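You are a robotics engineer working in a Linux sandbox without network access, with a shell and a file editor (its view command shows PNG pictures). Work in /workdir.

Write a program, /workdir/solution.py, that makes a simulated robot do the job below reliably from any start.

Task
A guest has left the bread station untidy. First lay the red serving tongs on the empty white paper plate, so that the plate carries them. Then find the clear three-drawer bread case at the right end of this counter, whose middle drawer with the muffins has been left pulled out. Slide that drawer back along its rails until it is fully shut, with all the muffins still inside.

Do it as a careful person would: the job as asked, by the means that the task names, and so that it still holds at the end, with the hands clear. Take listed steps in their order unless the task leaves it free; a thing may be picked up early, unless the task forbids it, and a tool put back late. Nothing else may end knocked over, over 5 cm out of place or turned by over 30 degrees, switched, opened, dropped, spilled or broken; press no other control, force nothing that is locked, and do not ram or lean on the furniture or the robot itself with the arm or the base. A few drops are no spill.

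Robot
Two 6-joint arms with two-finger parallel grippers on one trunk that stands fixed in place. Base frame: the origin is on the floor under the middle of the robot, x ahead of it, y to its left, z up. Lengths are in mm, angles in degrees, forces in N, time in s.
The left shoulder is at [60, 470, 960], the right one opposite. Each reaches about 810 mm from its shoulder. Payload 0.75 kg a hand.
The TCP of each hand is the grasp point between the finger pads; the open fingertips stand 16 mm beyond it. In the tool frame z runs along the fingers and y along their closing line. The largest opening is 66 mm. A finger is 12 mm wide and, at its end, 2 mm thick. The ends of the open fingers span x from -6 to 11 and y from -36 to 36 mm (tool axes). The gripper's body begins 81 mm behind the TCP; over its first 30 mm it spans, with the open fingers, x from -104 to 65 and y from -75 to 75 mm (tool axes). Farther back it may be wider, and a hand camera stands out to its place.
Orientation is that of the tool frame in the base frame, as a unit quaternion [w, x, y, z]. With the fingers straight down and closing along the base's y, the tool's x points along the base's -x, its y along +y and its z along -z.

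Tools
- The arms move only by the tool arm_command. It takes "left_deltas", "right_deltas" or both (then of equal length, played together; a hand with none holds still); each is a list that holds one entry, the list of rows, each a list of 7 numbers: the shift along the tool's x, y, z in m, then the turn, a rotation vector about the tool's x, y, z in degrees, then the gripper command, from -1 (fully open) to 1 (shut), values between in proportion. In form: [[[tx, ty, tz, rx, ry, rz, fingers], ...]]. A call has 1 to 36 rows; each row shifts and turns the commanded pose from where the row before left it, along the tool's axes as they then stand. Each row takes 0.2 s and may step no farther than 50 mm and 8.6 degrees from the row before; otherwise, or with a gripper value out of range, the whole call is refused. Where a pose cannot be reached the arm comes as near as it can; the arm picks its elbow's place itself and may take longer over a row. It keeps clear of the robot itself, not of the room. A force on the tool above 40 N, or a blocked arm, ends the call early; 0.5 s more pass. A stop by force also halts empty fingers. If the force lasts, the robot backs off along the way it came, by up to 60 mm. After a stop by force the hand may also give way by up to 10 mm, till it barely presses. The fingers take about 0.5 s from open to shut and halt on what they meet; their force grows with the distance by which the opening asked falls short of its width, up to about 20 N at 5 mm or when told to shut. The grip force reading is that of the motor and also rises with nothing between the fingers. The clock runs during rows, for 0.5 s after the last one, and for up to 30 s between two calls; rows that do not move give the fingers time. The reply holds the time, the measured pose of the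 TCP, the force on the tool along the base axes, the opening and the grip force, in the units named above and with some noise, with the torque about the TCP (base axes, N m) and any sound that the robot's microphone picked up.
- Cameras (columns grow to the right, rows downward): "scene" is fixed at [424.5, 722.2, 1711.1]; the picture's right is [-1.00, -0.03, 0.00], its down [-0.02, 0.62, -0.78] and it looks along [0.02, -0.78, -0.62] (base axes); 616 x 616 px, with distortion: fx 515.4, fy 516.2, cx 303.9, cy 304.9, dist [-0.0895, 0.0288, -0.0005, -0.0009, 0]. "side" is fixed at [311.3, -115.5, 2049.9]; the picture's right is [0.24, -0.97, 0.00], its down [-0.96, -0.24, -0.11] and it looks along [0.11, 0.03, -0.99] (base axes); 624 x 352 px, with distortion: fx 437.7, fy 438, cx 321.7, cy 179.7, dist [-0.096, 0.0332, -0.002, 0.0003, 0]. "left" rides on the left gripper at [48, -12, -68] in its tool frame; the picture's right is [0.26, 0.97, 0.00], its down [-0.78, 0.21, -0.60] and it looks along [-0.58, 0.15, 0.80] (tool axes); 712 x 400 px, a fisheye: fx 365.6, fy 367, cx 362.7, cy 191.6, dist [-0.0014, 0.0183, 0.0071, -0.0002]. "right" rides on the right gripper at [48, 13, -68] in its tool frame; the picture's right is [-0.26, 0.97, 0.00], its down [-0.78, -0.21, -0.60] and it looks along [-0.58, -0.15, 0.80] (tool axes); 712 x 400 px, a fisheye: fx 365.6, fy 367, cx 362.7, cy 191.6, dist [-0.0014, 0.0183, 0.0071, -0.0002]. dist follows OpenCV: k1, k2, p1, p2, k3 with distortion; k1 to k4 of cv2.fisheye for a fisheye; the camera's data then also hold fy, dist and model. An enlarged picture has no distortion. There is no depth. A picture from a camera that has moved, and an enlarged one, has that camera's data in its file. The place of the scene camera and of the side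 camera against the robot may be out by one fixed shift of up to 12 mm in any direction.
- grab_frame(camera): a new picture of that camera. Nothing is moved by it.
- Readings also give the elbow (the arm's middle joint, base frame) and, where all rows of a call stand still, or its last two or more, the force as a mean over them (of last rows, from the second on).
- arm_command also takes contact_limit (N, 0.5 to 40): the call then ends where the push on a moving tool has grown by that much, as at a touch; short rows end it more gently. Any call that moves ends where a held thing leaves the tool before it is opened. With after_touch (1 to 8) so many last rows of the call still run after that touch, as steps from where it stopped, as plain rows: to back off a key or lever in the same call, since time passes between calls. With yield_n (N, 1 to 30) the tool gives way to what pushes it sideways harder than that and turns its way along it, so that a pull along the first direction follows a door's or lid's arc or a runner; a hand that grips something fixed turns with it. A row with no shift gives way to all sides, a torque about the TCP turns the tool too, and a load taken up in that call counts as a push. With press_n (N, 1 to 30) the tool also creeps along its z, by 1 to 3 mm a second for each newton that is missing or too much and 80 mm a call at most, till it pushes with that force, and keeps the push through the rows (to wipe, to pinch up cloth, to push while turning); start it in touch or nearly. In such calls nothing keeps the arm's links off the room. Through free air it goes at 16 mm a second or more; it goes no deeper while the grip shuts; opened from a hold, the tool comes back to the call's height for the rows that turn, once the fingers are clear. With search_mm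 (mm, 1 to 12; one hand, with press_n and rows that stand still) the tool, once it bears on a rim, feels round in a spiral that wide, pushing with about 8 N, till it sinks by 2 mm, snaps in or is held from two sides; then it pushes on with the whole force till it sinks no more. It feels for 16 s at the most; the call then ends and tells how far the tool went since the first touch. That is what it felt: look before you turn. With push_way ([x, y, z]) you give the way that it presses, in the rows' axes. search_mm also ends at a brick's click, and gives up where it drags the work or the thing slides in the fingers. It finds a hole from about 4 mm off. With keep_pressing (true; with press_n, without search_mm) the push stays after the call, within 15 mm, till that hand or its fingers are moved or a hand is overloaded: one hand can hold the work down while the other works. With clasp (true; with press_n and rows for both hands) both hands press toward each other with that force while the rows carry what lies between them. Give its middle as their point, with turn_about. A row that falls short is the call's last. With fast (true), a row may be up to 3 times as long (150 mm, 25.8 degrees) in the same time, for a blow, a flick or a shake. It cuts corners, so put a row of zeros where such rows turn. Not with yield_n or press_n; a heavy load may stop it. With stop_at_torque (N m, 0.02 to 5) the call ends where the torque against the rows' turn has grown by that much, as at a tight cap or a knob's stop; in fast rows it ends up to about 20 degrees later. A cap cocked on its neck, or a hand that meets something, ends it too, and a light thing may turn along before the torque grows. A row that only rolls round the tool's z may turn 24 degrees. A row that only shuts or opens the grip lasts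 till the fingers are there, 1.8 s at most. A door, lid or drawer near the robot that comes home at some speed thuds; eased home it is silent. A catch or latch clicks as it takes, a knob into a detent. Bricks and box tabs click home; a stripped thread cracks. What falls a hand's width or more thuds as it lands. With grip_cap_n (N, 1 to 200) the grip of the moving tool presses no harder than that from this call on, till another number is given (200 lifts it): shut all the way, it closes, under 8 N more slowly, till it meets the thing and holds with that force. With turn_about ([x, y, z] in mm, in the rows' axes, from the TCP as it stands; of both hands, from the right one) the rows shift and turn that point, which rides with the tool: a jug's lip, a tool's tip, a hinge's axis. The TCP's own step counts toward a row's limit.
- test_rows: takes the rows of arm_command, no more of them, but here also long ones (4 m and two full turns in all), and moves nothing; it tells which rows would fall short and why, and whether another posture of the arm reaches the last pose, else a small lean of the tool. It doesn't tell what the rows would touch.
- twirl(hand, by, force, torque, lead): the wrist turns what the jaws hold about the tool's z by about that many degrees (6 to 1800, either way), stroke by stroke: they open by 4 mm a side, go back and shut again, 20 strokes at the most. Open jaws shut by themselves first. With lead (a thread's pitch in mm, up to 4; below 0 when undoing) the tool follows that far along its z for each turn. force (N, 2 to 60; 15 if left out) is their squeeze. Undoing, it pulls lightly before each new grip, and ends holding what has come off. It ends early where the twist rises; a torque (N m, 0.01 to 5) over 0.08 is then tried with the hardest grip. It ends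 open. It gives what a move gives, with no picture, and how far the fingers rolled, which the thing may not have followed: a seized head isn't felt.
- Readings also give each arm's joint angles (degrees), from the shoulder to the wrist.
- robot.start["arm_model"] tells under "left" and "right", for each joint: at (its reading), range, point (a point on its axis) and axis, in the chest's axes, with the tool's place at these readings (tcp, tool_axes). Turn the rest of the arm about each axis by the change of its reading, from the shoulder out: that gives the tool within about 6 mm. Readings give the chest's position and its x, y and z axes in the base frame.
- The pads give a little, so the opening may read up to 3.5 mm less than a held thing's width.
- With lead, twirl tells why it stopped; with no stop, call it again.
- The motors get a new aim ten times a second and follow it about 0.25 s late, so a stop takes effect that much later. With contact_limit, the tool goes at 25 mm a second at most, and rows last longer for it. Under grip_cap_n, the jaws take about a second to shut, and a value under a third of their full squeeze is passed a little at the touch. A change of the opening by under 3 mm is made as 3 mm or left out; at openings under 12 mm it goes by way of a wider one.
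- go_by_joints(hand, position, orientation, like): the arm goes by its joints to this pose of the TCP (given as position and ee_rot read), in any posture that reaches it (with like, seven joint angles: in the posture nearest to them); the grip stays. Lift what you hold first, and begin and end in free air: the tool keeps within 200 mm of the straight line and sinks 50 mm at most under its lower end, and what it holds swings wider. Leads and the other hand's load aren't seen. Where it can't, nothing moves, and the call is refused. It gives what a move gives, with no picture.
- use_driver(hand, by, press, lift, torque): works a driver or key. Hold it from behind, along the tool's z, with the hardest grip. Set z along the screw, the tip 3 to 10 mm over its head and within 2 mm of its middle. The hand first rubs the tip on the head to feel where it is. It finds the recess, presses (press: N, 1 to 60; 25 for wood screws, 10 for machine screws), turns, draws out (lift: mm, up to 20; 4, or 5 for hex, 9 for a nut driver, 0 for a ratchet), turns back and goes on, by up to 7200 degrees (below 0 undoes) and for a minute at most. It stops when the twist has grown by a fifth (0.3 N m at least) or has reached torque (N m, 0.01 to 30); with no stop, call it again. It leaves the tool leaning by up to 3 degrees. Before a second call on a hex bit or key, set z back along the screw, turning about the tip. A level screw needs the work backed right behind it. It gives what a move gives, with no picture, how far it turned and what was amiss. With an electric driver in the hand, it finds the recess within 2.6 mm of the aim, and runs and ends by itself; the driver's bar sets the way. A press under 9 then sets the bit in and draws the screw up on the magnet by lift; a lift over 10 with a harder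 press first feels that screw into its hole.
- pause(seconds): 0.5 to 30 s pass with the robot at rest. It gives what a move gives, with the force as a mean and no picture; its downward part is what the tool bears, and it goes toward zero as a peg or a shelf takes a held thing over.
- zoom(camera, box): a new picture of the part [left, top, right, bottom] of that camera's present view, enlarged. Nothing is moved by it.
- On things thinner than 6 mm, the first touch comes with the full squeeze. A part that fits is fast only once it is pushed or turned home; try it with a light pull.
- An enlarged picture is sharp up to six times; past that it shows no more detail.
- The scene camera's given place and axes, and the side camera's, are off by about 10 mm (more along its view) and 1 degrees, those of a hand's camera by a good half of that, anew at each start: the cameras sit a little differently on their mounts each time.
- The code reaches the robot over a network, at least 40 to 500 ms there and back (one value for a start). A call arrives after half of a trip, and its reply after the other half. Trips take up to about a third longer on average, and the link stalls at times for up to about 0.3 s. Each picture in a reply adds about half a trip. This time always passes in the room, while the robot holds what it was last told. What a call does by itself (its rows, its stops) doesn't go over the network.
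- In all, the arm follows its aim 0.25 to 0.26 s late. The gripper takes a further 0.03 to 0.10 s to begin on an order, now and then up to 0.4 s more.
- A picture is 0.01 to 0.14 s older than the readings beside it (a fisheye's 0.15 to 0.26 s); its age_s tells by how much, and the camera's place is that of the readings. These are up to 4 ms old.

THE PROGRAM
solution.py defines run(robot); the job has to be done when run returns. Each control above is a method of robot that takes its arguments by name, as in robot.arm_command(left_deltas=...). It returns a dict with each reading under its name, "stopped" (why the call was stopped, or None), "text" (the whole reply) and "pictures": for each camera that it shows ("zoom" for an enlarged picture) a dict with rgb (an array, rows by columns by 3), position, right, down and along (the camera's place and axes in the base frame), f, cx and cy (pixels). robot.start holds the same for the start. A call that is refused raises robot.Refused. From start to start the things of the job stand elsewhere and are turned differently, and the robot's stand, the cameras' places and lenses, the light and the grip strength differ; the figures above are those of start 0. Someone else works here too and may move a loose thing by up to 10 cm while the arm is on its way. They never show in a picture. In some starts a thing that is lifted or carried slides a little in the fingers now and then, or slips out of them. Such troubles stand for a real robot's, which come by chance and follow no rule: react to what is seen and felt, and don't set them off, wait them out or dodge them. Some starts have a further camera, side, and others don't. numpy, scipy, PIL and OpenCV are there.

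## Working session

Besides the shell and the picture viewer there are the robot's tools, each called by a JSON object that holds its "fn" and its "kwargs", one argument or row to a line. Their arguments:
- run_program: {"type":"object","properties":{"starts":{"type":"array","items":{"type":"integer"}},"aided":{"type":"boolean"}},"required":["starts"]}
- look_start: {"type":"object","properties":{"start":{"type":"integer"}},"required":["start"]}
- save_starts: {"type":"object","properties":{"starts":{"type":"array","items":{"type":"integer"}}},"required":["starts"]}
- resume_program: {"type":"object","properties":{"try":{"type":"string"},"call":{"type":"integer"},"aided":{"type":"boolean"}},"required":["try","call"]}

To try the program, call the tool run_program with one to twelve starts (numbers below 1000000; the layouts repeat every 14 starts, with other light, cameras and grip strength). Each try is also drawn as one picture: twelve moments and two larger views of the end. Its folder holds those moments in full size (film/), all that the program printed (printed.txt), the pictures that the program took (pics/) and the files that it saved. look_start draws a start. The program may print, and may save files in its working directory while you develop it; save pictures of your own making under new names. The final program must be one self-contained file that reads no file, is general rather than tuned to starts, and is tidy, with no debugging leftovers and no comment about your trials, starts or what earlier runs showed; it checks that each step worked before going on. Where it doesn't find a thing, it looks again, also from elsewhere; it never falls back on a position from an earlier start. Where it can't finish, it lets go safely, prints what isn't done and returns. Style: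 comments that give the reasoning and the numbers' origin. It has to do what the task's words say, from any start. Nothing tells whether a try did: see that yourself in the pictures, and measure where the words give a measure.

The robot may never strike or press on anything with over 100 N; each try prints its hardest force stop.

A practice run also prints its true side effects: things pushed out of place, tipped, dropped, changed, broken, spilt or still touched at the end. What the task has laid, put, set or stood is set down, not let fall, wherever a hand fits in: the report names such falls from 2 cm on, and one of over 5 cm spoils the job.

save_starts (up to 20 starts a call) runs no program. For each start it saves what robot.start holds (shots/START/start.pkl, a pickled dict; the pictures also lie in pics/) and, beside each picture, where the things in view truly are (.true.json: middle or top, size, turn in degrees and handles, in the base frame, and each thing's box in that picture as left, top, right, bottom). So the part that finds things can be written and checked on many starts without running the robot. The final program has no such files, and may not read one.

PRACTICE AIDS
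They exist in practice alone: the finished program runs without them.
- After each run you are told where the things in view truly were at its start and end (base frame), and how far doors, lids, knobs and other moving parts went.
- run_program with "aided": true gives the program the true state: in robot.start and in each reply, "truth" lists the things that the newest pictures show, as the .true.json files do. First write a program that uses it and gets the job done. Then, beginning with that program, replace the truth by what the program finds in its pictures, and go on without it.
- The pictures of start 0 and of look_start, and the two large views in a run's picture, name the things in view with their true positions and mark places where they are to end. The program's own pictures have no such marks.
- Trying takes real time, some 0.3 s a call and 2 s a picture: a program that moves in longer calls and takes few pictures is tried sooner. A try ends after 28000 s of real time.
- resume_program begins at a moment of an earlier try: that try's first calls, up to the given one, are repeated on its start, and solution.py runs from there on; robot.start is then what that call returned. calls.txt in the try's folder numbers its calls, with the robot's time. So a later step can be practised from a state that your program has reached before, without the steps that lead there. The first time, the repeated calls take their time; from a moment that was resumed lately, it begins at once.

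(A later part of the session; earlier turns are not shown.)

```bash
cd /workdir && grep -n 'stopped' runs/008_start6/trace.txt | cut -c1-150; for s in 2 5 6 8 9 10 11 12 13; do echo == $s; grep -E '^## (tie|tongs|pushed|muffins)|^!!|^@@ (bottom|lifted|down)|heard' runs/008_start$s/trace.txt | sed 's/  */ /g' | cut -c1-120; done; grep -h -A1 -B0 '^## best 0.40' runs/008_start7/trace.txt | tail -5
```

```text
130: 99 t152 r 2 [ 643.  -318.6 1140.1] F [-6. -2. -2.] w 0.0  ['stopped in row 2 (right hand): the force on the tool passed its limit at 40 N (the re
== 2
## tongs 0.97 1.00 [614.3 216.9 879.6] 173.66 off 208.53
## tie scene (0.97 0.89 1.31 [ 10.5 -40.9 0.6]) [0. 0. 0.]
@@ bottom pose [583.4 189. 894.4 -8.4 37.5 -0.7] lead [-4.5 -1.4 -2.5 0.1 0.2 -0.1] w 66.0
@@ lifted pose [582.4 187.8 938.5 -9. 36.3 0.7] lead [ 1.6 -2.2 32.7 1.1 3.4 -2.4] w 10.9
## tie scene (0.95 0.89 1.38 [-10.4 5.6 0.3]) [ 10.5 -40.9 0. ]
## tie scene (0.83 0.68 -1.20 [-0.5 1.4 2.1]) [ 0.1 -35.3 0. ]
@@ down pose [549.3 16.8 909.2 -60.3 38.2 0.6] lead [-5.3 -1.9 -0.1 0.2 -0.1 -0.6] w 10.9
## tongs 0.95 1.00 [565.6 -25.9 879.4] 119.57 off 3.69
 88 t146 r 2 [ 672.9 -357.6 1140.3] F [-21. -7. -7.] w 0.0 D0.5 ['heard: click']
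## pushed 2.70 True
## muffins scene None
## muffins side None
!! Done: the tongs lie on the plate and the drawer is shut.
== 5
## tongs 0.87 0.77 [483.3 244.8 879.3] 64.63 off 257.02
## tie scene (0.89 0.84 1.37 [ -5.7 -38.1 1.9]) [0. 0. 0.]
@@ bottom pose [ 486.6 221.3 877.2 -117.5 37.1 -0.3] lead [-2.4 -1.4 -2.9 -0.2 0.8 0.3] w 65.9
@@ lifted pose [ 481.6 222.5 917.7 -115.7 37.7 -3.6] lead [ 2.6 -2.6 23.6 -2.1 -0.1 3.6] w 11.8
## tie scene (0.62 0.46 0.80 [ 3.3 -5.1 1.5]) [ -5.7 -38.1 0. ]
## tie scene (0.92 0.79 0.16 [13.6 13. 0.7]) [ -5.7 -38.1 0. ]
@@ down pose [499.8 -52. 894.1 -50. 38.8 0.3] lead [-2.9 -0. -0.2 0.4 -0.5 -0.8] w 11.8
## tongs 0.96 1.00 [503. -45.4 879.7] 132.63 off 24.57
 93 t180 r 2 [ 653.1 -403.9 1140.1] F [-19. -3. -8.] w 0.0 D0.6 ['heard: click']
## pushed 18.28 True
## muffins scene [ 148.2 1.3 1123. ]
## muffins side None
!! Done: the tongs lie on the plate and the drawer is shut.
== 6
## tongs 0.96 1.00 [498.7 295.1 879.7] 41.15 off 287.57
## tie scene (0.96 1.00 1.98 [5.8 5.5 0. ]) [0. 0. 0.]
@@ bottom pose [502.4 301.9 887. 38.7 32.1 -0.4] lead [-2. -0.5 -4.4 -0.2 -0.3 0.2] w 66.0
@@ lifted pose [498. 304. 932.3 37.1 31.2 2.8] lead [ 2.4 -2.6 18.7 1.1 0.5 -2.8] w 11.2
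## tie scene (0.94 0.69 6.65 [-2.6 -2.9 0. ]) [5.8 5.5 0. ]
## tie scene (0.73 0.36 0.64 [ 2.2 -1.1 2. ]) [3.2 2.6 0. ]
## tie scene (0.82 0.58 -1.70 [ 6.8 -9.2 2. ]) [3.2 2.6 0. ]
@@ down pose [491. 9.6 895.6 -70.9 34. 1.4] lead [-3.3 0.4 -2.4 0.5 -0.4 -0.8] w 11.2
## tongs 0.91 1.00 [499.9 -17.2 878.8] -68.87 off 11.75
 98 t151 r 2 [ 642.9 -318.1 1140.1] F [-24. -7. -7.] w 0.0 D-0.0 ['heard: click']
## pushed -3.31 True
## muffins scene None
## muffins side None
!! Done: the tongs lie on the plate and the drawer is shut.
== 8
## tongs 0.96 0.99 [494.9 190.2 878.5] 153.89 off 224.85
## tie scene (0.97 0.82 -3.04 [31.3 14.3 0.5]) [0. 0. 0.]
@@ bottom pose [531.8 198. 884.1 -21.8 32.8 -0.3] lead [-0.5 0.6 -4. 0.2 -0.1 -0.2] w 66.1
@@ lifted pose [534.7 194.8 932.5 -22.3 32.3 -0.4] lead [ 1.7 0.2 21.1 0.5 2.7 -0.7] w 11.8
## tie scene (0.93 0.76 -4.25 [ 1.9 -2.1 1.3]) [31.3 14.3 0. ]
## tie scene (0.94 0.88 -4.08 [-0.9 -6.9 -0.1]) [33.2 12.2 0. ]
@@ down pose [499. -20.1 903.4 -59.7 33.7 0.1] lead [-1.8 0.7 -0.1 0.1 -0.6 -0.5] w 11.8
## tongs 0.95 0.99 [490.5 -24.8 879.4] 115.86 off 8.68
 87 t134 r 2 [ 603.6 -351.5 1140.6] F [-18. -6. -8.] w 0.0 D1.1 ['heard: click']
## pushed -2.59 True
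## muffins scene None
## muffins side None
!! Done: the tongs lie on the plate and the drawer is shut.
== 9
## tongs 0.95 0.99 [466.9 282.4 878.9] -37.37 off 282.48
## tie scene (0.96 0.98 -0.93 [ 2.8 27. 0.5]) [0. 0. 0.]
@@ bottom pose [476.8 303.1 887. -36.3 26.9 0.6] lead [-2.5 -0.3 -4.8 -0. -0.1 -0.4] w 66.0
@@ lifted pose [471.3 304.4 932.2 -35.8 23.1 -0.9] lead [ 3. -1.6 19. -0.3 2.6 0.5] w 11.3
## tie scene (0.91 0.82 -1.56 [ 2.9 -5.5 2.3]) [ 2.8 27. 0. ]
## tie scene (0.92 0.78 -2.79 [ -5.4 -11.8 -0. ]) [ 5.7 21.4 0. ]
@@ down pose [492. 27.7 898.9 -69.4 27.8 0.4] lead [-3.6 0.9 -0.6 -0.4 -0.3 -0.3] w 10.8
## tongs 0.95 1.00 [493.2 13.5 880.5] -70.85 off 12.19
 84 t141 r 2 [ 597.9 -310.6 1139.9] F [-15. -6. -1.] w 0.0 D0.8 ['heard: click']
## pushed -7.17 True
## muffins scene None
## muffins side None
!! Done: the tongs lie on the plate and the drawer is shut.
== 10
## tongs 0.96 1.00 [521.1 144.6 879.1] 130.66 off 271.45
## tie scene (0.96 1.00 -1.22 [14.5 24.5 0.5]) [0. 0. 0.]
@@ bottom pose [508.4 198.6 884.6 -49.4 37.9 0.6] lead [-0.4 -0.1 -1.8 0.7 0.1 -0.7] w 66.0
@@ lifted pose [505. 201.4 927. -48.1 34.5 -1.1] lead [ 3. -2.9 22.1 -0.1 2.6 0.4] w 10.7
## tie scene (0.89 0.80 -2.43 [-6.7 3.4 0.6]) [14.5 24.5 0. ]
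## tie scene (0.91 0.78 -1.59 [-1.9 -0.4 -0.8]) [ 7.8 27.9 0. ]
@@ down pose [474.9 -50.6 903.8 -60.2 38. 0.3] lead [-1.1 -1. 0. 0.4 0.1 -1. ] w 10.7
## tongs 0.96 1.00 [ 489.9 -101.4 879.8] 119.53 off 9.35
 85 t145 r 3 [ 570.7 -442.5 1141. ] F [-14. -3. -7.] w 0.0 D-0.0 ['heard: click']
## pushed 12.42 True
## muffins scene None
## muffins side None
!! Done: the tongs lie on the plate and the drawer is shut.
== 11
## tongs 0.93 0.99 [453.8 261.6 879.2] 57.58 off 227.66
## tie scene (0.90 0.59 -1.45 [-3.6 -1. 0.4]) [0. 0. 0.]
@@ bottom pose [ 447.4 250.4 883.1 -121.3 19.9 2.1] lead [-2.3 -0.4 -6.4 0.2 0.5 -0.2] w 66.0
@@ lifted pose [ 443. 253.4 928. -119.7 20.6 -2.9] lead [ 2.1 -3.4 18.9 -0.9 -0.1 2.6] w 11.9
## tie scene (0.92 0.49 -1.25 [-5.4 -3.3 1.6]) [-3.6 -1. 0. ]
## tie scene (0.80 0.62 -3.71 [ 7.8 -3.2 -0. ]) [-8.9 -4.3 0. ]
@@ down pose [468.6 34.8 895.8 -70.1 20.8 0.9] lead [-2.1 -0.3 -0.1 0.2 0.2 -0.9] w 11.9
## tongs 0.90 0.99 [461.4 30.8 875.9] 106.93 off 9.92
 87 t130 r 2 [ 601. -287.2 1140. ] F [-15. -7. -4.] w 0.0 D0.5 ['heard: click']
## pushed -0.42 True
## muffins scene None
## muffins side None
!! Done: the tongs lie on the plate and the drawer is shut.
== 12
## tongs 0.95 0.97 [517.9 206.2 879.1] -26.47 off 250.03
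## tie scene (0.89 0.87 3.06 [-15.7 27.1 1.9]) [0. 0. 0.]
## tie scene (0.93 0.99 2.34 [ 0.3 -1.4 1.5]) [-15.7 27.1 0. ]
@@ bottom pose [488.1 340.7 887.5 -33.3 37.9 0.3] lead [-2.9 -0.5 -5.3 0.2 -0.1 -0.2] w 66.0
@@ lifted pose [482.2 342.3 934.9 -32.9 34.4 -0.8] lead [ 3. -2.1 17.2 -0.6 2.4 0.8] w 10.9
## tie scene (0.59 0.23 0.85 [ 9.8 -0.4 1.4]) [-15.3 25.7 0. ]
## tie scene (0.75 0.23 -5.60 [ 5.2 13.8 -1.1]) [-15.3 25.7 0. ]
@@ down pose [514.8 -22.4 901.1 -60.1 38.2 0.1] lead [-2.2 -0.7 0. 0.5 -0.1 -0.5] w 10.9
## tongs 0.93 1.00 [524. -33.1 878.2] -58.89 off 13.38
 98 t191 r 2 [ 666.2 -358.2 1140.3] F [-18. -5. -7.] w 0.0 D0.4 ['heard: click']
## pushed 1.17 True
## muffins scene None
## muffins side None
!! Done: the tongs lie on the plate and the drawer is shut.
== 13
## tongs 0.96 1.00 [506.1 273.7 879.9] -97.64 off 305.12
## tie scene (0.94 0.94 -1.07 [-24.7 -3.1 -0.1]) [0. 0. 0.]
@@ bottom pose [485. 271.8 889. -96.2 37.2 -0.1] lead [-2.2 1. -3.8 0.9 0.2 -0.6] w 66.1
@@ lifted pose [480.2 273.7 932. -93.4 36.8 -3.8] lead [ 2.6 -0.9 20.5 -1.7 0.4 3.1] w 11.3
## tie scene (0.91 0.68 -3.74 [ 3.4 -2.5 1.2]) [-24.7 -3.1 0. ]
## tie scene (0.91 0.41 -1.47 [0.7 0.7 0.5]) [-21.3 -5.6 0. ]
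@@ down pose [527.5 -14.3 903.8 -60.4 38.3 0.8] lead [-3.6 0.3 -3. 0.3 -0.3 -0.9] w 11.3
## tongs 0.94 1.00 [535.3 -29.2 878.5] -60.70 off 11.68
 87 t130 r 2 [ 642.2 -377.7 1140.2] F [-18. -3. -8.] w 0.0 D-0.0 ['heard: click']
## pushed 1.64 True
## muffins scene [ 148.6 -1.1 1123. ]
## muffins side None
!! Done: the tongs lie on the plate and the drawer is shut.
## best 0.40 0.33 [ 654. -548.] -2.0
## muffins scene None
--
## best 0.40 0.15 [ 872. -652.] -2.0
## muffins side None
```

```bash
cd /workdir && ls && wc -l src/*.py && cat src/a_head.py src/g_arm.py
```

```text
base.py
build.py
dev_tail.py
dv.py
ex.py
lg.py
mont.py
pics
runs
shots
solution.py
src
src_v1
start0
summ.py
t1.py
t10.py
t11.py
t12.py
t13.py
t14.py
t2.py
t3.py
t4.py
t5.py
t6.py
t7.py
t8.py
t9.py
   73 src/a_head.py
  205 src/b_see.py
  147 src/c_tongs.py
   37 src/d_mount.py
   42 src/e_station.py
  252 src/f_plan.py
  110 src/g_arm.py
  287 src/h_job.py
 1153 total
"""Tidy the bread station: lay the tongs on the paper plate, then shut the muffin drawer.

Lengths are in mm, angles in degrees, forces in N; positions are in the base frame.

A fixed camera gives the lay of the counter, but is off by 2 to 4 cm as a whole. The hand camera,
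calibrated on the fingertips in its own picture, guides the grasp. Where the tongs then are, by
the arm and by the fixed camera, ties the two together for the way to the plate.
"""
from collections import namedtuple
from dataclasses import dataclass

import cv2
import numpy as np
from scipy.ndimage import map_coordinates
from scipy.optimize import least_squares
from scipy.spatial.transform import Rotation

UP = np.array([0.0, 0.0, 1.0])

# Sizes of the station's things, measured in rectified pictures.
COUNTER_Z = 865.0
PLATE_RADIUS = 108.0
PLATE_RIM_Z = COUNTER_Z + 17.0
HOLDER_HALF = 55.0                  # the orange holder behind the plate is square
HOLDER_TOP_Z = COUNTER_Z + 200.0
MUFFIN_Z = COUNTER_Z + 258.0        # where a muffin's cap is widest
MUFFIN_PITCH = (88.0, 92.0)         # between rows (along the rails) and between columns
MUFFIN_RADIUS = 38.0
PANE_AHEAD = 52.0                   # from the front row's middle to the drawer's clear front
HANDLE_Z = COUNTER_Z + 231.0
CASE_DEPTH = 248.0                  # from the counter's edge to the case's front

# The tongs' frame: x runs from the hinge towards the blades, z is up when they lie on their side.
# Its origin is the grip point, near their centre of weight, where they are 42 mm wide and so
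# leave 12 mm on either side in the open hand.
HINGE_X = -110.0
TONGS_Z = COUNTER_Z + 15.0          # they rest on the 30 mm high hinge knobs and blades
ON_PLATE_Z = TONGS_Z + 14.0         # across the plate, their arms rest on its rim
TONGS_SPREAD = 7.0                  # each arm swings in by this angle when they are squeezed shut


class Trouble(Exception):
    """A step can't be finished; the message says what isn't done."""


class Setback(Trouble):
    """A step went wrong in a way that a fresh look and another try may mend."""


def unit(angle):
    """The level unit vector(s) at this heading."""
    a = np.radians(angle)
    return np.stack([np.cos(a), np.sin(a), np.zeros_like(a)], axis=-1)


def heading_of(vector):
    return np.degrees(np.arctan2(vector[..., 1], vector[..., 0]))


def wrap(angle):
    return (angle + 180.0) % 360.0 - 180.0


def apart(a, b):
    """The level distance between places."""
    return np.linalg.norm(np.asarray(a)[..., :2] - np.asarray(b)[..., :2], axis=-1)


def turned(angle):
    """The rotation matrix for a turn about the vertical."""
    return Rotation.from_euler("z", angle, degrees=True).as_matrix()


# ---------------------------------------------------------------------------------------------
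# Moving

RISING_LEAD = 20.0      # sag and the shoulder's friction: the command's height over a rising tool


class Arm:
    """One arm. Its soft joints stick up to 35 mm short of a command, so fine moves go by the readings."""

    def __init__(self, robot, side):
        self.robot, self.side = robot, side
        self.fingers = -1.0
        self.aim = np.zeros(6)
        self.read(robot.start)
        self.aim = self.pose.copy()         # the commanded pose
        self.mount = (0.5, np.zeros(3))     # the best score of mount_error so far, and its shift
        self.corrected(robot.start["pictures"][side])

    def read(self, reply):
        w, x, y, z = reply[self.side + "_ee_rot"]
        self.axes = Rotation.from_quat([x, y, z, w]).as_matrix()
        angles = Rotation.from_matrix(self.axes * FINGERS_DOWN).as_euler("ZYX", degrees=True) * [1, -1, 1]
        self.pose = np.concatenate([reply[self.side + "_position"], self.aim[3:] + wrap(angles - self.aim[3:])])
        self.force = np.array(reply[self.side + "_ft_force"], float)
        self.width = reply[self.side + "_gripper_width"]
        self.heard = " ".join(line for line in reply["text"].splitlines() if line.startswith("heard"))

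    def send(self, aims):
        """Command these poses, one a row. A stop leaves the command where the tool then is."""
        # A last row at rest lets the arm settle: a hand camera's picture is a quarter second old.
        aims, stops = np.vstack([aims, aims[-1]]), 0
        while len(aims):
            way, aims = np.vstack([self.aim, aims[:36]]), aims[36:]
            axes = tool_axes(way)
            shifts = np.einsum("nij,ni->nj", axes[:-1], np.diff(way[:, :3], axis=0)) / 1000.0
            turns = Rotation.from_matrix(axes[:-1].swapaxes(1, 2) @ axes[1:]).as_rotvec(degrees=True)
            rows = np.column_stack([shifts, turns, np.full(len(shifts), self.fingers)]).tolist()
            reply = self.robot.arm_command(**{self.side + "_deltas": [rows]})
            self.aim = way[-1].copy()
            self.read(reply)
            if reply["stopped"]:
                self.aim, stops = self.pose.copy(), stops + 1
                # Near the end of the reach, friction alone can read as 40 N: go on, but only twice.
                stretch = np.linalg.norm(joints(self.side, self.pose)[1] - SHOULDERS[self.side])
                if "force" not in reply["stopped"] or stretch < WRIST_REACH - 25.0 or stops > 2:
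                    raise Setback(f"the {self.side} arm was {reply['stopped']}")
                rest = way[np.argmin(np.linalg.norm((way - self.pose) * STRIDE, axis=1)):]
                aims = np.vstack([between(self.aim, rest[0], 5.0), rest, aims])

    def travel(self, *poses, step=24.0):
        """Go through free air, where being a centimetre off doesn't matter."""
        corners = (self.aim,) + poses
        self.send(np.vstack([between(a, b, step) for a, b in zip(corners, corners[1:])]))

    def reach(self, pose, within=np.inf, tries=3, step=12.0):
        """Move the command by what is missing to the pose, till the tool is that near."""
        for _ in range(tries):
            # Friction and sag explain this much at most; more would press on something.
            lead = np.clip(self.aim - self.pose, [-15, -15, -12, -5, -6, -5], [15, 15, 35, 5, 6, 5])
            # Where the upper arm has to rise, the hand would dip till the shoulder gets going.
            rising = joints(self.side, pose)[0][2] > joints(self.side, self.pose)[0][2] + 2.0
            slack = max(RISING_LEAD - lead[2], 0.0) if rising else 0.0
            self.travel(raised(self.aim, slack), raised(pose + lead, slack), step=step)
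            if np.linalg.norm((self.pose - pose)[:3]) <= within:
                break

    def sink(self, lowest, expected):
        """Go down till something bears the hand, or to the lowest height; True if something does.

        The arm gives by 1 mm a newton, so a touch shows as the tool falling behind its command.
        So does friction while a joint turns about, hence more is asked far above the expected touch.
        """
        free_lag, lag, borne = 7.0, 0.0, False
        for _ in range(40):
            height = self.pose[2]
            if borne or height < lowest + 2.0:
                break
            self.travel(raised(self.aim, -4.0))
            lag = self.pose[2] - self.aim[2]
            if height - self.pose[2] > 2.5:
                free_lag = max(lag, 0.0)
            else:
                borne = lag > (free_lag + 4.5 if self.pose[2] < expected + 10.0 else 15.0)
        if lag > free_lag + 2.0:
            self.travel(raised(self.aim, lag - free_lag))       # stop pressing
        return borne

    def set_fingers(self, *commands):
        """Give the fingers these commands in turn, with time for each, the tool at rest."""
        for self.fingers in commands:
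            self.send([self.aim] * 3)

    def swing(self, angle):
        """From one tucked pose to another, round the shoulder."""
        start = self.aim[3]
        if abs(angle - start) > 2.0:
            self.travel(*tucked(self.side, np.linspace(start, angle, int(abs(angle - start) / 20.0) + 2)))

    def view(self):
        return self.corrected(self.robot.grab_frame(camera=self.side)["pictures"][self.side])

    def corrected(self, picture):
        """A picture of the hand camera, its place set right by the open fingers."""
        view = View(picture)
        if self.width > 64.0 and self.pose[2] > TONGS_Z + 90.0:     # nothing lies between them
            self.mount = max(self.mount, mount_error(view, self.pose[:3], self.axes), key=lambda m: m[0])
        view.origin += self.axes @ self.mount[1]
        return view
```

```bash
cd /workdir && cat src/h_job.py
```

```text
# ---------------------------------------------------------------------------------------------
# The job

REST_BEARINGS = {"left": 90.0, "right": 0.0}    # out of the cameras' way; a wall is near the right arm
LOOKOUT_BEARINGS = {"left": (-20.0, -50.0), "right": (10.0, 45.0)}      # together they cover the counter

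HELD_WIDTH = (8.0, 20.0)    # both arms of the tongs, squeezed together, read 12 mm; one alone, 5 mm
WELL_ON_PLATE = 50.0        # this far off centre, the tongs' weight is still well within the plate's foot

PUSH_TILT = 65.0            # so flat that the hand's bracket passes under the top drawer's handle
PUSH_Z = HANDLE_Z + 45.0    # on the drawer's front, where fingers and camera clear its handle
PUSH_SHORT = 21.0           # from the TCP to the front's inner face while the fingertips touch it


class Job:
    def __init__(self, robot):
        self.robot = robot
        self.arms = {side: Arm(robot, side) for side in SHOULDERS}
        # What must be added to each fixed camera's given place to agree with the arms.
        self.shifts = {name: np.zeros(3) for name in ("scene", "side") if name in robot.start["pictures"]}
        self.station = Station()

    # Looking

    def view(self, camera):
        view = View(self.robot.grab_frame(camera=camera)["pictures"][camera])
        view.origin += self.shifts[camera]
        return view

    def looks(self):
        """(camera, view) from one place after another: the fixed cameras first, then the hands'."""
        for side, arm in self.arms.items():
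            arm.swing(REST_BEARINGS[side])
        for camera in self.shifts:
            yield camera, self.view(camera)
        for side, arm in self.arms.items():
            for angle in LOOKOUT_BEARINGS[side]:
                # From 15 cm higher and tilted, the camera sees the counter past the fingers.
                arm.swing(angle)
                arm.travel(raised(tucked(side, angle), 150.0, -60.0) + [0, 0, 0, 0, 15.0, 0])
                view = arm.view()
                arm.travel(tucked(side, angle))
                arm.swing(REST_BEARINGS[side])
                yield side, view

    def seek(self, name, finder):
        """Look till the finder sees the thing. Gives what it found, and in which view."""
        for camera, view in self.looks():
            find = finder(view)
            if find:
                self.station.enter(name, camera, find)
                return find, view
        raise Trouble(f"no camera shows the {name}")

    def survey(self):
        station = self.station
        self.seek("plate", find_plate)
        self.seek("counter", lambda view: find_edge(view, station.places["plate"]))
        self.seek("holder", lambda view: find_holder(view, station.places["plate"], station.heading))
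        self.seek("muffins", lambda view: find_muffins(view, station.heading))

    def find_tongs_and_plate(self):
        """A fresh look at the two loose things. Gives the tongs, and whether the plate carries them."""
        last = self.station.places["plate"]
        plate, _ = self.seek("plate", lambda view: find_plate(view, last) or find_plate(view))
        tongs, view = self.seek("tongs", find_tongs)
        # One picture doesn't tell their height: on the plate they are that much nearer to the camera.
        lifted = view.on_level(tongs.place, ON_PLATE_Z)
        off = apart(lifted, plate.place)
        note("tongs", tongs.match, tongs.seen, tongs.place, tongs.heading, "off", off)
        return Tongs(lifted if off < PLATE_RADIUS else tongs.place, turned(tongs.heading)), off < WELL_ON_PLATE

    def tie(self, tongs, held=False):
        """Set the fixed cameras' shifts by these tongs, whose place an arm knows; follow the plate."""
        station = self.station
        for camera in set(self.shifts) & set(station.cameras.values()):
            view = self.view(camera)
            seen = fit_tongs(view, tongs.level(), FAR_SLACK, TONGS_SPREAD) if held else find_tongs(view, tongs)
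            if camera == station.cameras["plate"]:
                plate = find_plate(view, station.places["plate"])
                if plate:
                    station.enter("plate", camera, plate)
            note("tie", camera, seen and (seen.match, seen.seen, wrap(seen.heading - tongs.heading), tongs.place - seen.place), self.shifts[camera])
            if seen and seen.sure and abs(wrap(seen.heading - tongs.heading)) < 20.0:
                # The camera is off by 8 cm at most, and once it is tied only the arm's own error is left.
                by = (tongs.place - seen.place) * [1, 1, 0]
                if np.linalg.norm(by) < (45.0 if self.shifts[camera].any() else 100.0):
                    self.shifts[camera] += by
                    station.shift(camera, by)

    # The tongs

    def lay_tongs(self):
        tongs, on_plate = self.find_tongs_and_plate()
        for _ in range(8):
            leg = plan_leg(self.station, tongs.place, grips_on(tongs.heading))
            arm = self.arms[leg.grip.side]
            try:
                self.put(arm, *self.pick(arm, tongs, leg))
            except Setback as setback:
                print(f"Trying again: {setback}.")
            finally:
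                self.withdraw(arm)
            tongs, on_plate = self.find_tongs_and_plate()
            if on_plate:
                return
        raise Trouble("too many tries at the tongs went wrong")

    def line_up(self, arm, tongs, leg):
        """Come down over the tongs in stages, led by the hand camera. Gives them and the grip's pose."""
        hover = above(leg.start, LOOK_HEIGHTS[0])
        arm.swing(bearing(arm.side, hover))
        arm.travel(hover)
        stage, planned_for = 0, None
        for _ in range(12):
            tongs = find_tongs(arm.view(), tongs)
            if tongs is None:
                raise Setback("the hand camera doesn't show the tongs")
            note("hand", stage, tongs.match, tongs.seen, tongs.place, tongs.heading, Rotation.from_matrix(turned(tongs.heading).T @ tongs.axes).as_rotvec(degrees=True), arm.mount)
            heading = arm.aim[3] + wrap(2 * (tongs.heading - arm.aim[3])) / 2   # either end may be ahead
            if planned_for is None or apart(tongs.place, planned_for) > 25.0:
                # Only now is it known where the station stands for the arms, or the tongs were moved.
                if stage > 0:
                    arm.reach(raised(arm.pose, 35.0, 20.0))
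                self.tie(tongs)
                leg = plan_leg(self.station, tongs.place, grips_on(heading, [arm.side], [0.0]))
                other = plan_leg(self.station, tongs.place, grips_on(heading))
                note("plan", leg, other)
                if other.cost < leg.cost - 1.5:
                    raise Setback("the tongs call for another grip")
                if leg.margin < -18.0:      # the hand's balls are about that much too big
                    raise Trouble("no arm has room to take the tongs to the plate")
                stage, planned_for = 0, tongs.place
            start = holding(leg.grip, tongs.place, heading)
            ahead, aside, _ = (arm.pose - above(start, LOOK_HEIGHTS[stage]))[:3] @ turned(heading)
            twist = abs(arm.pose[3] - start[3])
            if stage == 2 and abs(aside) < 4.0 and abs(ahead) < 10.0 and twist < 4.0:
                return tongs, start
            # Come down a stage only when roughly in line, lest the hand sweep sideways low down.
            if stage < 2 and np.hypot(ahead, aside) < 30.0 and twist < 15.0:
                stage += 1
            arm.reach(above(start, LOOK_HEIGHTS[stage]), within=5.0, tries=2)
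        raise Setback("the hand doesn't come into line with the tongs")

    def pick(self, arm, tongs, leg):
        """Take the tongs and lift them. Gives the grip, and their pose against the hand's heading."""
        tongs, start = self.line_up(arm, tongs, leg)
        arm.reach(raised(start, 14.0), step=8.0)
        arm.sink(start[2], start[2])
        mark("bottom", arm)
        if arm.pose[2] > start[2] + 9.0:
            raise Setback("the fingers stand on something")
        arm.set_fingers(1.0)
        mark("gripped", arm)
        self.check_hold(arm)
        # The fingers have centred the tongs and turned them into line.
        offset = (tongs.place - arm.pose[:3]) @ turned(arm.pose[3]) * [1, 0, 1]
        flip = 180.0 * round((tongs.heading - arm.pose[3]) / 180.0)
        arm.reach(raised(pose_at(arm.pose[:3], *start[3:5]), CARRY_HEIGHT), within=8.0, step=8.0)
        mark("lifted", arm)
        self.check_hold(arm)
        return Grip(arm.side, start[3], start[4], offset[0]), Tongs(offset, turned(flip))

    @staticmethod
    def check_hold(arm):
        if not HELD_WIDTH[0] < arm.width < HELD_WIDTH[1]:
            raise Setback(f"the fingers are at {arm.width:.0f} mm, so they don't hold both arms of the tongs")

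    def put(self, arm, grip, in_hand):
        """Carry the tongs to the plate, or to a spot on the way to it, and set them down."""
        leg = None
        for _ in range(4):
            hand = turned(arm.pose[3])
            tongs = Tongs(arm.pose[:3] + hand @ in_hand.place, hand @ in_hand.axes)
            self.tie(tongs, held=True)
            last, leg = leg, plan_leg(self.station, tongs.place - CARRY_HEIGHT * UP, [grip._replace(heading=arm.pose[3])])
            note("carry", leg)
            plate = self.station.places["plate"]
            # On arrival, see whether the plate is still there. A correction of under 15 mm gains nothing.
            if last and last.onto_plate == leg.onto_plate and (
                    not leg.onto_plate or apart(tongs.place, plate) < apart(leg.goal, plate) + 15.0):
                break
            self.carry(arm, carried(leg.end))
            mark("carried", arm)
        rest = leg.goal[2] - in_hand.place[2]
        arm.reach(raised(arm.pose, rest + 18.0 - arm.pose[2]), step=6.0)
        if not arm.sink(rest - 28.0, rest):
            raise Setback("nothing bears the tongs where they were to lie")
        mark("down", arm)
        arm.set_fingers(0.3, -0.1, -1.0)    # by steps, so that the tongs don't spring open
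        mark("opened", arm)

    def carry(self, arm, end):
        """Take the held tongs to a pose, in steps so short that the arm's sag is made up for on the way."""
        start = pose_at(arm.pose[:3], arm.pose[3], end[4])
        via = carried(best_way(arm.side, start, end, self.station)[1])
        for pose in np.vstack([between(start, via, 45.0), between(via, end, 45.0)]):
            arm.reach(pose)
            self.check_hold(arm)
        if np.linalg.norm((arm.pose - end)[:3]) > 8.0:
            arm.reach(end)

    def withdraw(self, arm):
        """Set down what the hand still holds, draw it up off the counter and tuck the arm."""
        if arm.fingers > -1.0:
            # Should nothing be under the tongs, they have come past the edge: go 6 cm farther in.
            while arm.width > 2.0 and not arm.sink(TONGS_Z - 20.0, ON_PLATE_Z):
                arm.reach(carried(arm.pose), within=10.0)
                arm.reach(arm.pose + [*(60.0 * unit(self.station.heading)), 0, 0, 0])
            arm.set_fingers(0.3, -0.1, -1.0)
        low = pose_at([*arm.pose[:2], TONGS_Z], *arm.pose[3:5])
        if arm.pose[2] < TONGS_Z + 60.0:
            arm.reach(raised(arm.pose, 40.0, 8.0), within=12.0, tries=2, step=8.0)
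        hover = above(low, LOOK_HEIGHTS[0] + 15.0)
        arm.travel(hover, tucked(arm.side, bearing(arm.side, hover)))

    # The drawer

    def shut_drawer(self):
        """Push the drawer home with the closed fingertips, square on the middle of its front."""
        arm, station = self.arms["right"], self.station
        row, middle, _ = station.local(station.places["muffins"])
        front, home = row - PANE_AHEAD - PUSH_SHORT, CASE_DEPTH - PUSH_SHORT

        def pose(depth):
            return pose_at(station.placed(np.array([depth, middle, PUSH_Z])), station.heading, PUSH_TILT)

        # The camera's places are good to 3 cm, so the careful part begins 45 mm before the front.
        clear = pose(front - 70.0)
        arm.travel(clear)
        try:
            arm.set_fingers(1.0)
            for again in (False, True, True):
                arm.reach(pose(front - 45.0), within=5.0, tries=2)
                mark("prepush", arm)
                front, clicked = self.push(arm, pose, home)
                note("pushed", front - home, clicked)
                # Let up slowly, so that the drawer doesn't spring back off its stop.
                arm.travel(raised(arm.aim, 0.0, 30.0), step=2.0)
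                # A drawer that stands at the case's front without a click gets a second push.
                if front > home - 35.0 and (clicked or again):
                    break
            else:
                raise Trouble(f"the drawer sticks about {home - front:.0f} mm short of the case")
        finally:
            arm.reach(clear)
            arm.travel(tucked("right", 0.0))
        mark("after", arm)
        for camera in self.shifts:
            note("muffins", camera, (lambda f: f and station.local(f.place) - [row, middle, 0])(find_muffins(self.view(camera), station.heading)))

    def push(self, arm, pose, home):
        """Push along the rails till the drawer goes no farther. Gives that depth, and if it clicked."""
        inward = unit(self.station.heading)
        clicked, sliding = False, [10.0]
        depth = self.station.local(arm.pose[:3])[0]
        for _ in range(120):
            # Short steps ease it home. Each also mends a millimetre of the hand's drift off its line.
            step = 10.0 if depth < home - 45.0 and -arm.force @ inward < 25.0 else 3.0
            try:
                arm.travel(raised(arm.aim + np.clip(pose(depth) - arm.pose, -1.0, 1.0), 0.0, -step), step=5.0)
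            except Setback:
                return self.station.local(arm.pose[:3])[0], clicked or "click" in arm.heard
            before, depth = depth, self.station.local(arm.pose[:3])[0]
            force = -arm.force @ inward
            clicked |= "click" in arm.heard
            if depth - before > 0.6 * step:
                sliding.append(force)
            # Once the catch has clicked, 8 N over the sliding force presses the drawer onto its stop.
            # Otherwise go on to just under the arm's own stop: 25 N for the drawer, and the friction.
            elif force > (min(np.median(sliding[-5:]) + 8.0, 36.0) if clicked else 36.0):
                break
        return depth, clicked


def run(robot):
    job = Job(robot)
    undone = ["the tongs aren't on the plate", "the drawer isn't shut"]
    try:
        job.survey()
        for step in (job.lay_tongs, job.shut_drawer):
            step()
            undone.pop(0)
    except (Trouble, robot.Refused) as trouble:
        print(f"Not done: {' and '.join(undone)}, because {trouble}.")
    else:
        print("Done: the tongs lie on the plate and the drawer is shut.")
```

```bash
cd /workdir && cat src/f_plan.py src/e_station.py src/d_mount.py
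```

```text
# ---------------------------------------------------------------------------------------------
# Planning
#
# A pose is (x, y, z, heading, tilt, lean): the fingers point forward along the heading by the tilt
# from straight down, and close across it; planned poses have no lean, so they close level.
# Headings aren't wrapped along a way, so that the wrist turns through the side on which it can.

SHOULDERS = {"left": np.array([60.0, 470.0, 960.0]), "right": np.array([60.0, -470.0, 960.0])}
UPPER_ARM, FOREARM, WRIST_TO_TCP = 306.0, 300.0, 200.0      # from the arm model's joint points
FINGERS_DOWN = np.array([-1.0, 1.0, -1.0])                  # the tool's axes at no heading or tilt
STRIDE = np.array([1.0, 1.0, 1.0, 3.0, 3.0, 3.0])           # along a way, a degree counts as 3 mm
# With the wrist this far from the shoulder, the elbow's lever has shrunk to 78 mm, and its
# friction of about 3 N m reads as the 40 N at which the arm stops.
WRIST_REACH = 585.0

# Balls (x, y, z, radius) in the tool frame that cover the hand above its fingertips: the fingers,
# the body, the camera, the bracket opposite it and the wrist.
HAND_BALLS = np.array([(0, 34, 0, 14), (0, -34, 0, 14), (0, 40, -45, 26), (0, -40, -45, 26),
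                       (0, 45, -100, 38), (0, -45, -100, 38), (40, 0, -88, 30), (-82, 0, -118, 42),
                       (0, 0, -155, 45), (0, 0, -200, 45)], float)

# Three things lengthen the reach: tilting the hand, gripping the tongs short of their middle, and
# laying their middle short of the plate's. The last two are used only as far as needed.
TILTS = (0.0, 10.0, 20.0, 26.0, 32.0, 37.0)     # from 45 on, the camera would touch the tongs
GRIPS_SHORT = (0.0, 17.0, 34.0)                 # 34 mm towards the blades they are 51 mm wide
GOALS_SHORT = (0.0, 10.0, 20.0, 30.0)           # the plate's flat floor is 75 mm in radius

GRIP_ABOVE = 5.0                        # TCP over the tongs' axis: the fingertips end 3 mm above the counter
LOOK_HEIGHTS = (115.0, 70.0, 38.0)      # from 38 mm over the grip, the fingertips clear the tongs
CARRY_HEIGHT = 45.0                     # 28 mm over the plate's rim, and a slip from there falls under 5 cm

Grip = namedtuple("Grip", "side heading tilt short")


def tool_axes(poses):
    """The tool's x, y and z axes, as the columns of a matrix for each pose."""
    turns = Rotation.from_euler("ZYX", poses[..., 3:].reshape(-1, 3) * [1, -1, 1], degrees=True)
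    return turns.as_matrix().reshape(poses.shape[:-1] + (3, 3)) * FINGERS_DOWN


def pose_at(place, heading, tilt):
    poses = np.zeros(np.broadcast_shapes(np.shape(place)[:-1], np.shape(heading)) + (6,))
    poses[..., :3], poses[..., 3], poses[..., 4] = place, heading, tilt
    return poses


def raised(poses, height, back=0.0):
    """The poses lifted by height and drawn back against their heading."""
    poses = np.array(poses, float)
    poses[..., :3] += height * UP - back * unit(poses[..., 3])
    return poses


def above(pose, height):
    """A pose on the way down to a grip; the higher ones stand back, so the camera sees the grip."""
    slope = np.tan(np.radians(pose[..., 4:5] + 15.0))
    return raised(pose, height, max(height - LOOK_HEIGHTS[-1], 0.0) * slope)


def carried(pose):
    """The pose at the height at which the tongs are carried."""
    return raised(pose, TONGS_Z + GRIP_ABOVE + CARRY_HEIGHT - pose[2])


def bearing(side, place):
    return heading_of(np.asarray(place)[..., :3] - SHOULDERS[side])


def tucked(side, angle):
    """The start pose, swung round the shoulder: high, and short of everything on the counter."""
    return pose_at(SHOULDERS[side] + 240.0 * unit(angle) + 197.0 * UP, angle, 0.0)


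def holding(grip, places, headings):
    """The poses of a hand with this grip on tongs whose middle is at these places."""
    outward = bearing(grip.side, places)
    return raised(pose_at(places, outward + wrap(headings - outward), grip.tilt), GRIP_ABOVE, grip.short)


def between(a, b, step):
    """Evenly spaced poses after a, up to b."""
    count = int(np.ceil(max(np.linalg.norm((b - a) * STRIDE) / step, 1)))
    return np.linspace(a, b, count + 1)[1:]


def joints(side, poses):
    """Where the elbow and the wrist are at these poses; the elbow stands over the line to the wrist."""
    wrist = poses[..., :3] - WRIST_TO_TCP * tool_axes(poses)[..., 2]
    span = wrist - SHOULDERS[side]
    length = np.linalg.norm(span, axis=-1, keepdims=True)
    along = (UPPER_ARM ** 2 - FOREARM ** 2 + length ** 2) / (2 * length)
    rise = np.sqrt(np.maximum(UPPER_ARM ** 2 - along ** 2, 0))
    return SHOULDERS[side] + (along * span + rise * np.cross(span, unit(heading_of(span) + 90))) / length, wrist


def room(side, poses, station, laden=False):
    """The least margin at each pose: to things, to the end of the reach and to the wrist's limits.

    Margins are scaled so that 20 is comfortable for each kind, and 0 is the limit.
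    """
    def direction(vectors):
        return vectors / (np.linalg.norm(vectors, axis=-1, keepdims=True) + 1e-9)

    def angle(a, b):
        return np.degrees(np.arccos(np.clip((a * b).sum(axis=-1), -1, 1)))

    place, axes = poses[..., :3], tool_axes(poses)
    elbow, wrist = joints(side, poses)
    outward, forearm = bearing(side, wrist), direction(wrist - elbow)
    bend, pivot = angle(forearm, axes[..., 2]), direction(np.cross(forearm, axes[..., 2]))
    # The wrist bends to 126 degrees and is awkward when nearly straight; its two rolls end at 175.
    margins = [WRIST_REACH - np.linalg.norm(wrist - SHOULDERS[side], axis=-1),
               3 * (bend - 12), 2 * (120 - bend), 110 - angle(pivot, unit(outward + 90)),
               160 - angle(pivot, axes[..., 1]), 150 - np.abs(poses[..., 3] - outward)]

    balls = [place[..., None, :] + HAND_BALLS[:, :3] @ axes.swapaxes(-1, -2),
             wrist[..., None, :] - np.array([[80.0], [160.0], [240.0]]) * forearm[..., None, :]]
    radii = [HAND_BALLS[:, 3], [40.0] * 3]
    if laden:
        # Shut tongs, long enough either way that it doesn't matter which end is ahead.
        balls.append(place[..., None, :] + np.linspace(-140, 150, 9)[:, None] * unit(poses[..., None, 3]))
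        radii.append([15.0] * 9)
        # Their weight stays well over the counter, should they slip out.
        margins.append(station.local(place)[..., 0] - 40.0)
    points, radii = station.local(np.concatenate(balls, axis=-2)), np.concatenate(radii)
    for low, high in station.obstacles():
        gap = np.linalg.norm(np.maximum(np.maximum(low - points, points - high), 0), axis=-1) - radii
        margins.append(0.6 * (gap.min(axis=-1) - 5.0))
    return np.min(margins, axis=0)


def worry(margin):
    """What a margin costs: 1 at the limit, next to nothing from 30 on."""
    return np.exp(-np.maximum(margin, -100.0) / 10.0)


def stand_room(side, poses, station, laden=False):
    """The room at these poses on the counter, and all the way to them from the tucked pose."""
    way = [above(poses, height) for height in (0.0,) + LOOK_HEIGHTS]
    start = tucked(side, bearing(side, way[-1]))
    way += [way[-1] + share * (start - way[-1]) for share in (0.2, 0.4, 0.7)]
    margin = room(side, np.stack(way), station).min(axis=0)
    return np.minimum(margin, room(side, poses, station, True)) if laden else margin


def best_way(side, start, end, station):
    """(room, via) of the best way for the held tongs: straight or bent, turning early or late."""
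    vias = []
    for share in (0.0, 0.35, 0.7):
        on_line = (start + share * (end - start))[:3]
        straight = station.local(on_line)[0]
        for depth in (straight, 75.0, 120.0):
            place = on_line + (depth - straight) * unit(station.heading)
            vias += [pose_at(place, start[3] + turn * (end[3] - start[3]), start[4]) for turn in (share, 0, 1)]
    ways = np.concatenate([np.linspace(start, vias, 9), np.linspace(vias, end, 9)])
    margins = room(side, ways, station, True)
    # Where the tongs were found close to something, that counts only once they could be clear of it.
    gone = np.linalg.norm((ways - start) * STRIDE, axis=-1)
    margins = (margins + max(10.0 - margins[0, 0], 0.0) * ramp(gone, 100.0, 0.0)).min(axis=0)
    detour = np.linalg.norm(np.diff(ways[..., :4], axis=0), axis=-1).sum(axis=0)
    best = np.argmin(worry(margins) + 0.001 * detour)
    return margins[best], vias[best]


@dataclass
class Leg:
    """One arm takes the tongs, carries them and lays them down with their middle at the goal."""
    cost: float
    margin: float
    grip: Grip
    start: np.ndarray
    end: np.ndarray
    goal: np.ndarray

    @property
    def onto_plate(self):
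        return self.goal[2] == ON_PLATE_Z


def grips_on(heading, sides=tuple(SHOULDERS), flips=(0.0, 180.0)):
    """The grips on tongs that lie along this heading."""
    return [Grip(side, heading + flip, tilt, short)
            for side in sides for flip in flips for tilt in TILTS for short in GRIPS_SHORT]


def awkwardness(grip):
    """Among equals, a middling tilt and a grip in the middle are best."""
    return 0.0007 * (grip.tilt - 20.0) ** 2 + 0.025 * abs(grip.short)


def plate_goals(station):
    """(places, the hand's headings, costs) of the ways in which the tongs may lie on the plate."""
    headings, short = (a.ravel() for a in np.meshgrid(np.arange(-180.0, 180.0, 10.0), GOALS_SHORT))
    places = station.places["plate"] - short[:, None] * unit(headings)
    places[:, 2] = ON_PLATE_Z
    return places, headings, (short / 28.0) ** 2


def relay_goals(station):
    """The same for free spots on the counter; their cost is that of a further leg to the plate."""
    depth, along, headings = (a.ravel() for a in np.meshgrid(
        (75.0, 115.0, 155.0), np.arange(140.0, 420.0, 35.0), np.arange(-180.0, 180.0, 15.0)))
    plate = station.places["plate"]
    places = station.placed(np.stack([depth, station.local(plate)[1] + along, np.full_like(depth, TONGS_Z)], -1))
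    # Open, the tongs are up to 75 mm wide; they are to lie 25 mm clear of the plate.
    axis = places + np.linspace(-120, 120, 7)[:, None, None] * unit(headings)
    free = apart(axis, plate).min(axis=0) > PLATE_RADIUS + 60
    places, headings = places[free], headings[free]
    on_plate, turns, extra = plate_goals(station)
    onward = []
    for grip in grips_on(0.0):
        at_plate = stand_room(grip.side, holding(grip, on_plate, turns), station, True)
        at_spots = stand_room(grip.side, holding(grip, places, headings + grip.heading), station)
        # The tongs come to lie a centimetre off the spot; the end counts twice, as it does in a leg.
        onward.append(worry(at_spots - 10.0) + (2 * worry(at_plate) + extra).min() + awkwardness(grip))
    return places, headings, np.min(onward, axis=0)


def best_leg(station, place, grips, goals):
    """The best leg with one of these grips, from tongs at this place to one of these goals."""
    places, headings, extra = goals
    legs = []
    for grip in grips:
        start, ends = holding(grip, place, grip.heading), holding(grip, places, headings)
        at_start, at_ends = stand_room(grip.side, start, station), stand_room(grip.side, ends, station, True)
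        # Among equals, take the shortest turn and way.
        costs = (worry(at_start) + worry(at_ends) + extra + awkwardness(grip)
                 + 0.0005 * apart(ends, start) + 0.002 * np.abs(ends[:, 3] - start[3]))
        legs += [Leg(costs[i], min(at_start, at_ends[i]), grip, start, ends[i], places[i])
                 for i in np.argsort(costs)[:8]]

    # The way between can only add to the cost, so it is worked out for the cheapest legs alone.
    best = None
    for leg in sorted(legs, key=lambda leg: leg.cost):
        if best and leg.cost >= best.cost:
            break
        margin, _ = best_way(leg.grip.side, carried(leg.start), carried(leg.end), station)
        leg.cost, leg.margin = leg.cost + worry(margin), min(leg.margin, margin)
        if not best or leg.cost < best.cost:
            best = leg
    return best


def plan_leg(station, place, grips):
    """The next leg: onto the plate, or, where that is too tight, to a free spot for another grip."""
    direct = best_leg(station, place, grips, plate_goals(station))
    if direct.margin >= 5.0:
        return direct
    relay = best_leg(station, place, grips, relay_goals(station))
    return relay if relay.cost + 1.0 < direct.cost else direct      # handling them twice is a risk too


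# ---------------------------------------------------------------------------------------------
# The station as a whole

class Station:
    """Where the things on the counter are, and which camera showed each."""

    def __init__(self):
        self.places, self.headings, self.cameras = {}, {}, {}

    def enter(self, name, camera, find):
        self.places[name], self.headings[name], self.cameras[name] = find.place, find.heading, camera

    def shift(self, camera, by):
        """Move all that this camera showed."""
        for name in self.places:
            if self.cameras[name] == camera:
                self.places[name] = self.places[name] + by

    @property
    def heading(self):
        """Into the counter, and so along the drawer's rails."""
        return self.headings["counter"]

    def local(self, points):
        """Points in the counter's frame: depth behind its edge, way along it to the left, and height."""
        return (points - self.places["counter"] * [1, 1, 0]) @ turned(self.heading)

    def placed(self, local):
        return local @ turned(self.heading).T + self.places["counter"] * [1, 1, 0]

    def obstacles(self):
        """Boxes, as their low and high corners in the counter's frame."""
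        (deep, aside, _), (row, middle, _) = (self.local(self.places[name]) for name in ("holder", "muffins"))
        pane, half = row - PANE_AHEAD - 6.0, HOLDER_HALF + 3.0
        return np.array([
            [(285, -3000, 0), (900, 3000, COUNTER_Z + 195)],                                # the toasters
            [(deep - half, aside - half, 0), (900, aside + half, COUNTER_Z + 310)],         # holder and utensils
            [(CASE_DEPTH, middle - 220, 0), (900, middle + 220, 2000)],                     # the case
            [(pane, middle - 205, HANDLE_Z - 45), (900, middle + 205, HANDLE_Z + 150)],     # the drawer
            [(pane - 40, middle - 60, HANDLE_Z - 12), (900, middle + 60, HANDLE_Z + 12)]])  # its handle


# ---------------------------------------------------------------------------------------------
# The hand camera's true place

# The outline of an open finger's end as the hand camera sees it, in the tool frame: a point on its
# outer edge, the tip's two corners, a point on its inner edge. The other finger mirrors it in y.
FINGER_OUTLINE = np.array([[12.6, 40.7, -2.0], [8.7, 33.4, 16.0], [-1.0, 33.0, 16.0], [-4.4, 33.0, -3.0]])


def mount_error(view, position, axes):
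    """(score, shift in the tool frame) of the hand camera against its given place.

    It is off by 5 to 10 mm, most of the room the tongs have between the fingers. The shift that
    lays the open fingers' outline on the edges in the picture takes that out.
    """
    points, tangents = [], []
    for side in (1, -1):
        corners = FINGER_OUTLINE * [1, side, 1]
        for a, b in zip(corners, corners[1:]):
            points += list(np.linspace(a, b, 9)[1:-1])
            tangents += [side * (b - a) / np.linalg.norm(b - a)] * 7
    points, tangents = position + np.array(points) @ axes.T, np.array(tangents) @ axes.T
    along = view.pixels(points + tangents) - view.pixels(points)
    along /= np.linalg.norm(along, axis=1, keepdims=True)

    shift = np.zeros(3)
    for step, count, blur in ((1.25, 13, 2.5), (0.3, 5, 1.0)):
        gy, gx = np.gradient(smooth(np.log(view.light + 0.1), blur))
        scale = 1.0 / np.sqrt(gx ** 2 + gy ** 2 + (0.15 / blur) ** 2)   # any clear edge counts alike
        steps = np.arange(-count, count + 1) * step
        shifts = shift + np.stack(np.meshgrid(steps, steps, steps), axis=-1).reshape(-1, 3)
        column, row = np.clip(view.pixels(points - (shifts @ axes.T)[:, None]), 0, view.size - 1).transpose(2, 0, 1)
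        across = [map_coordinates(g * scale, [row, column], order=1) for g in (gx, gy)]
        score = (across[1] * along[:, 0] - across[0] * along[:, 1]).mean(axis=1)
        shift = shifts[np.argmax(score)]
    return float(score.max()), shift
```

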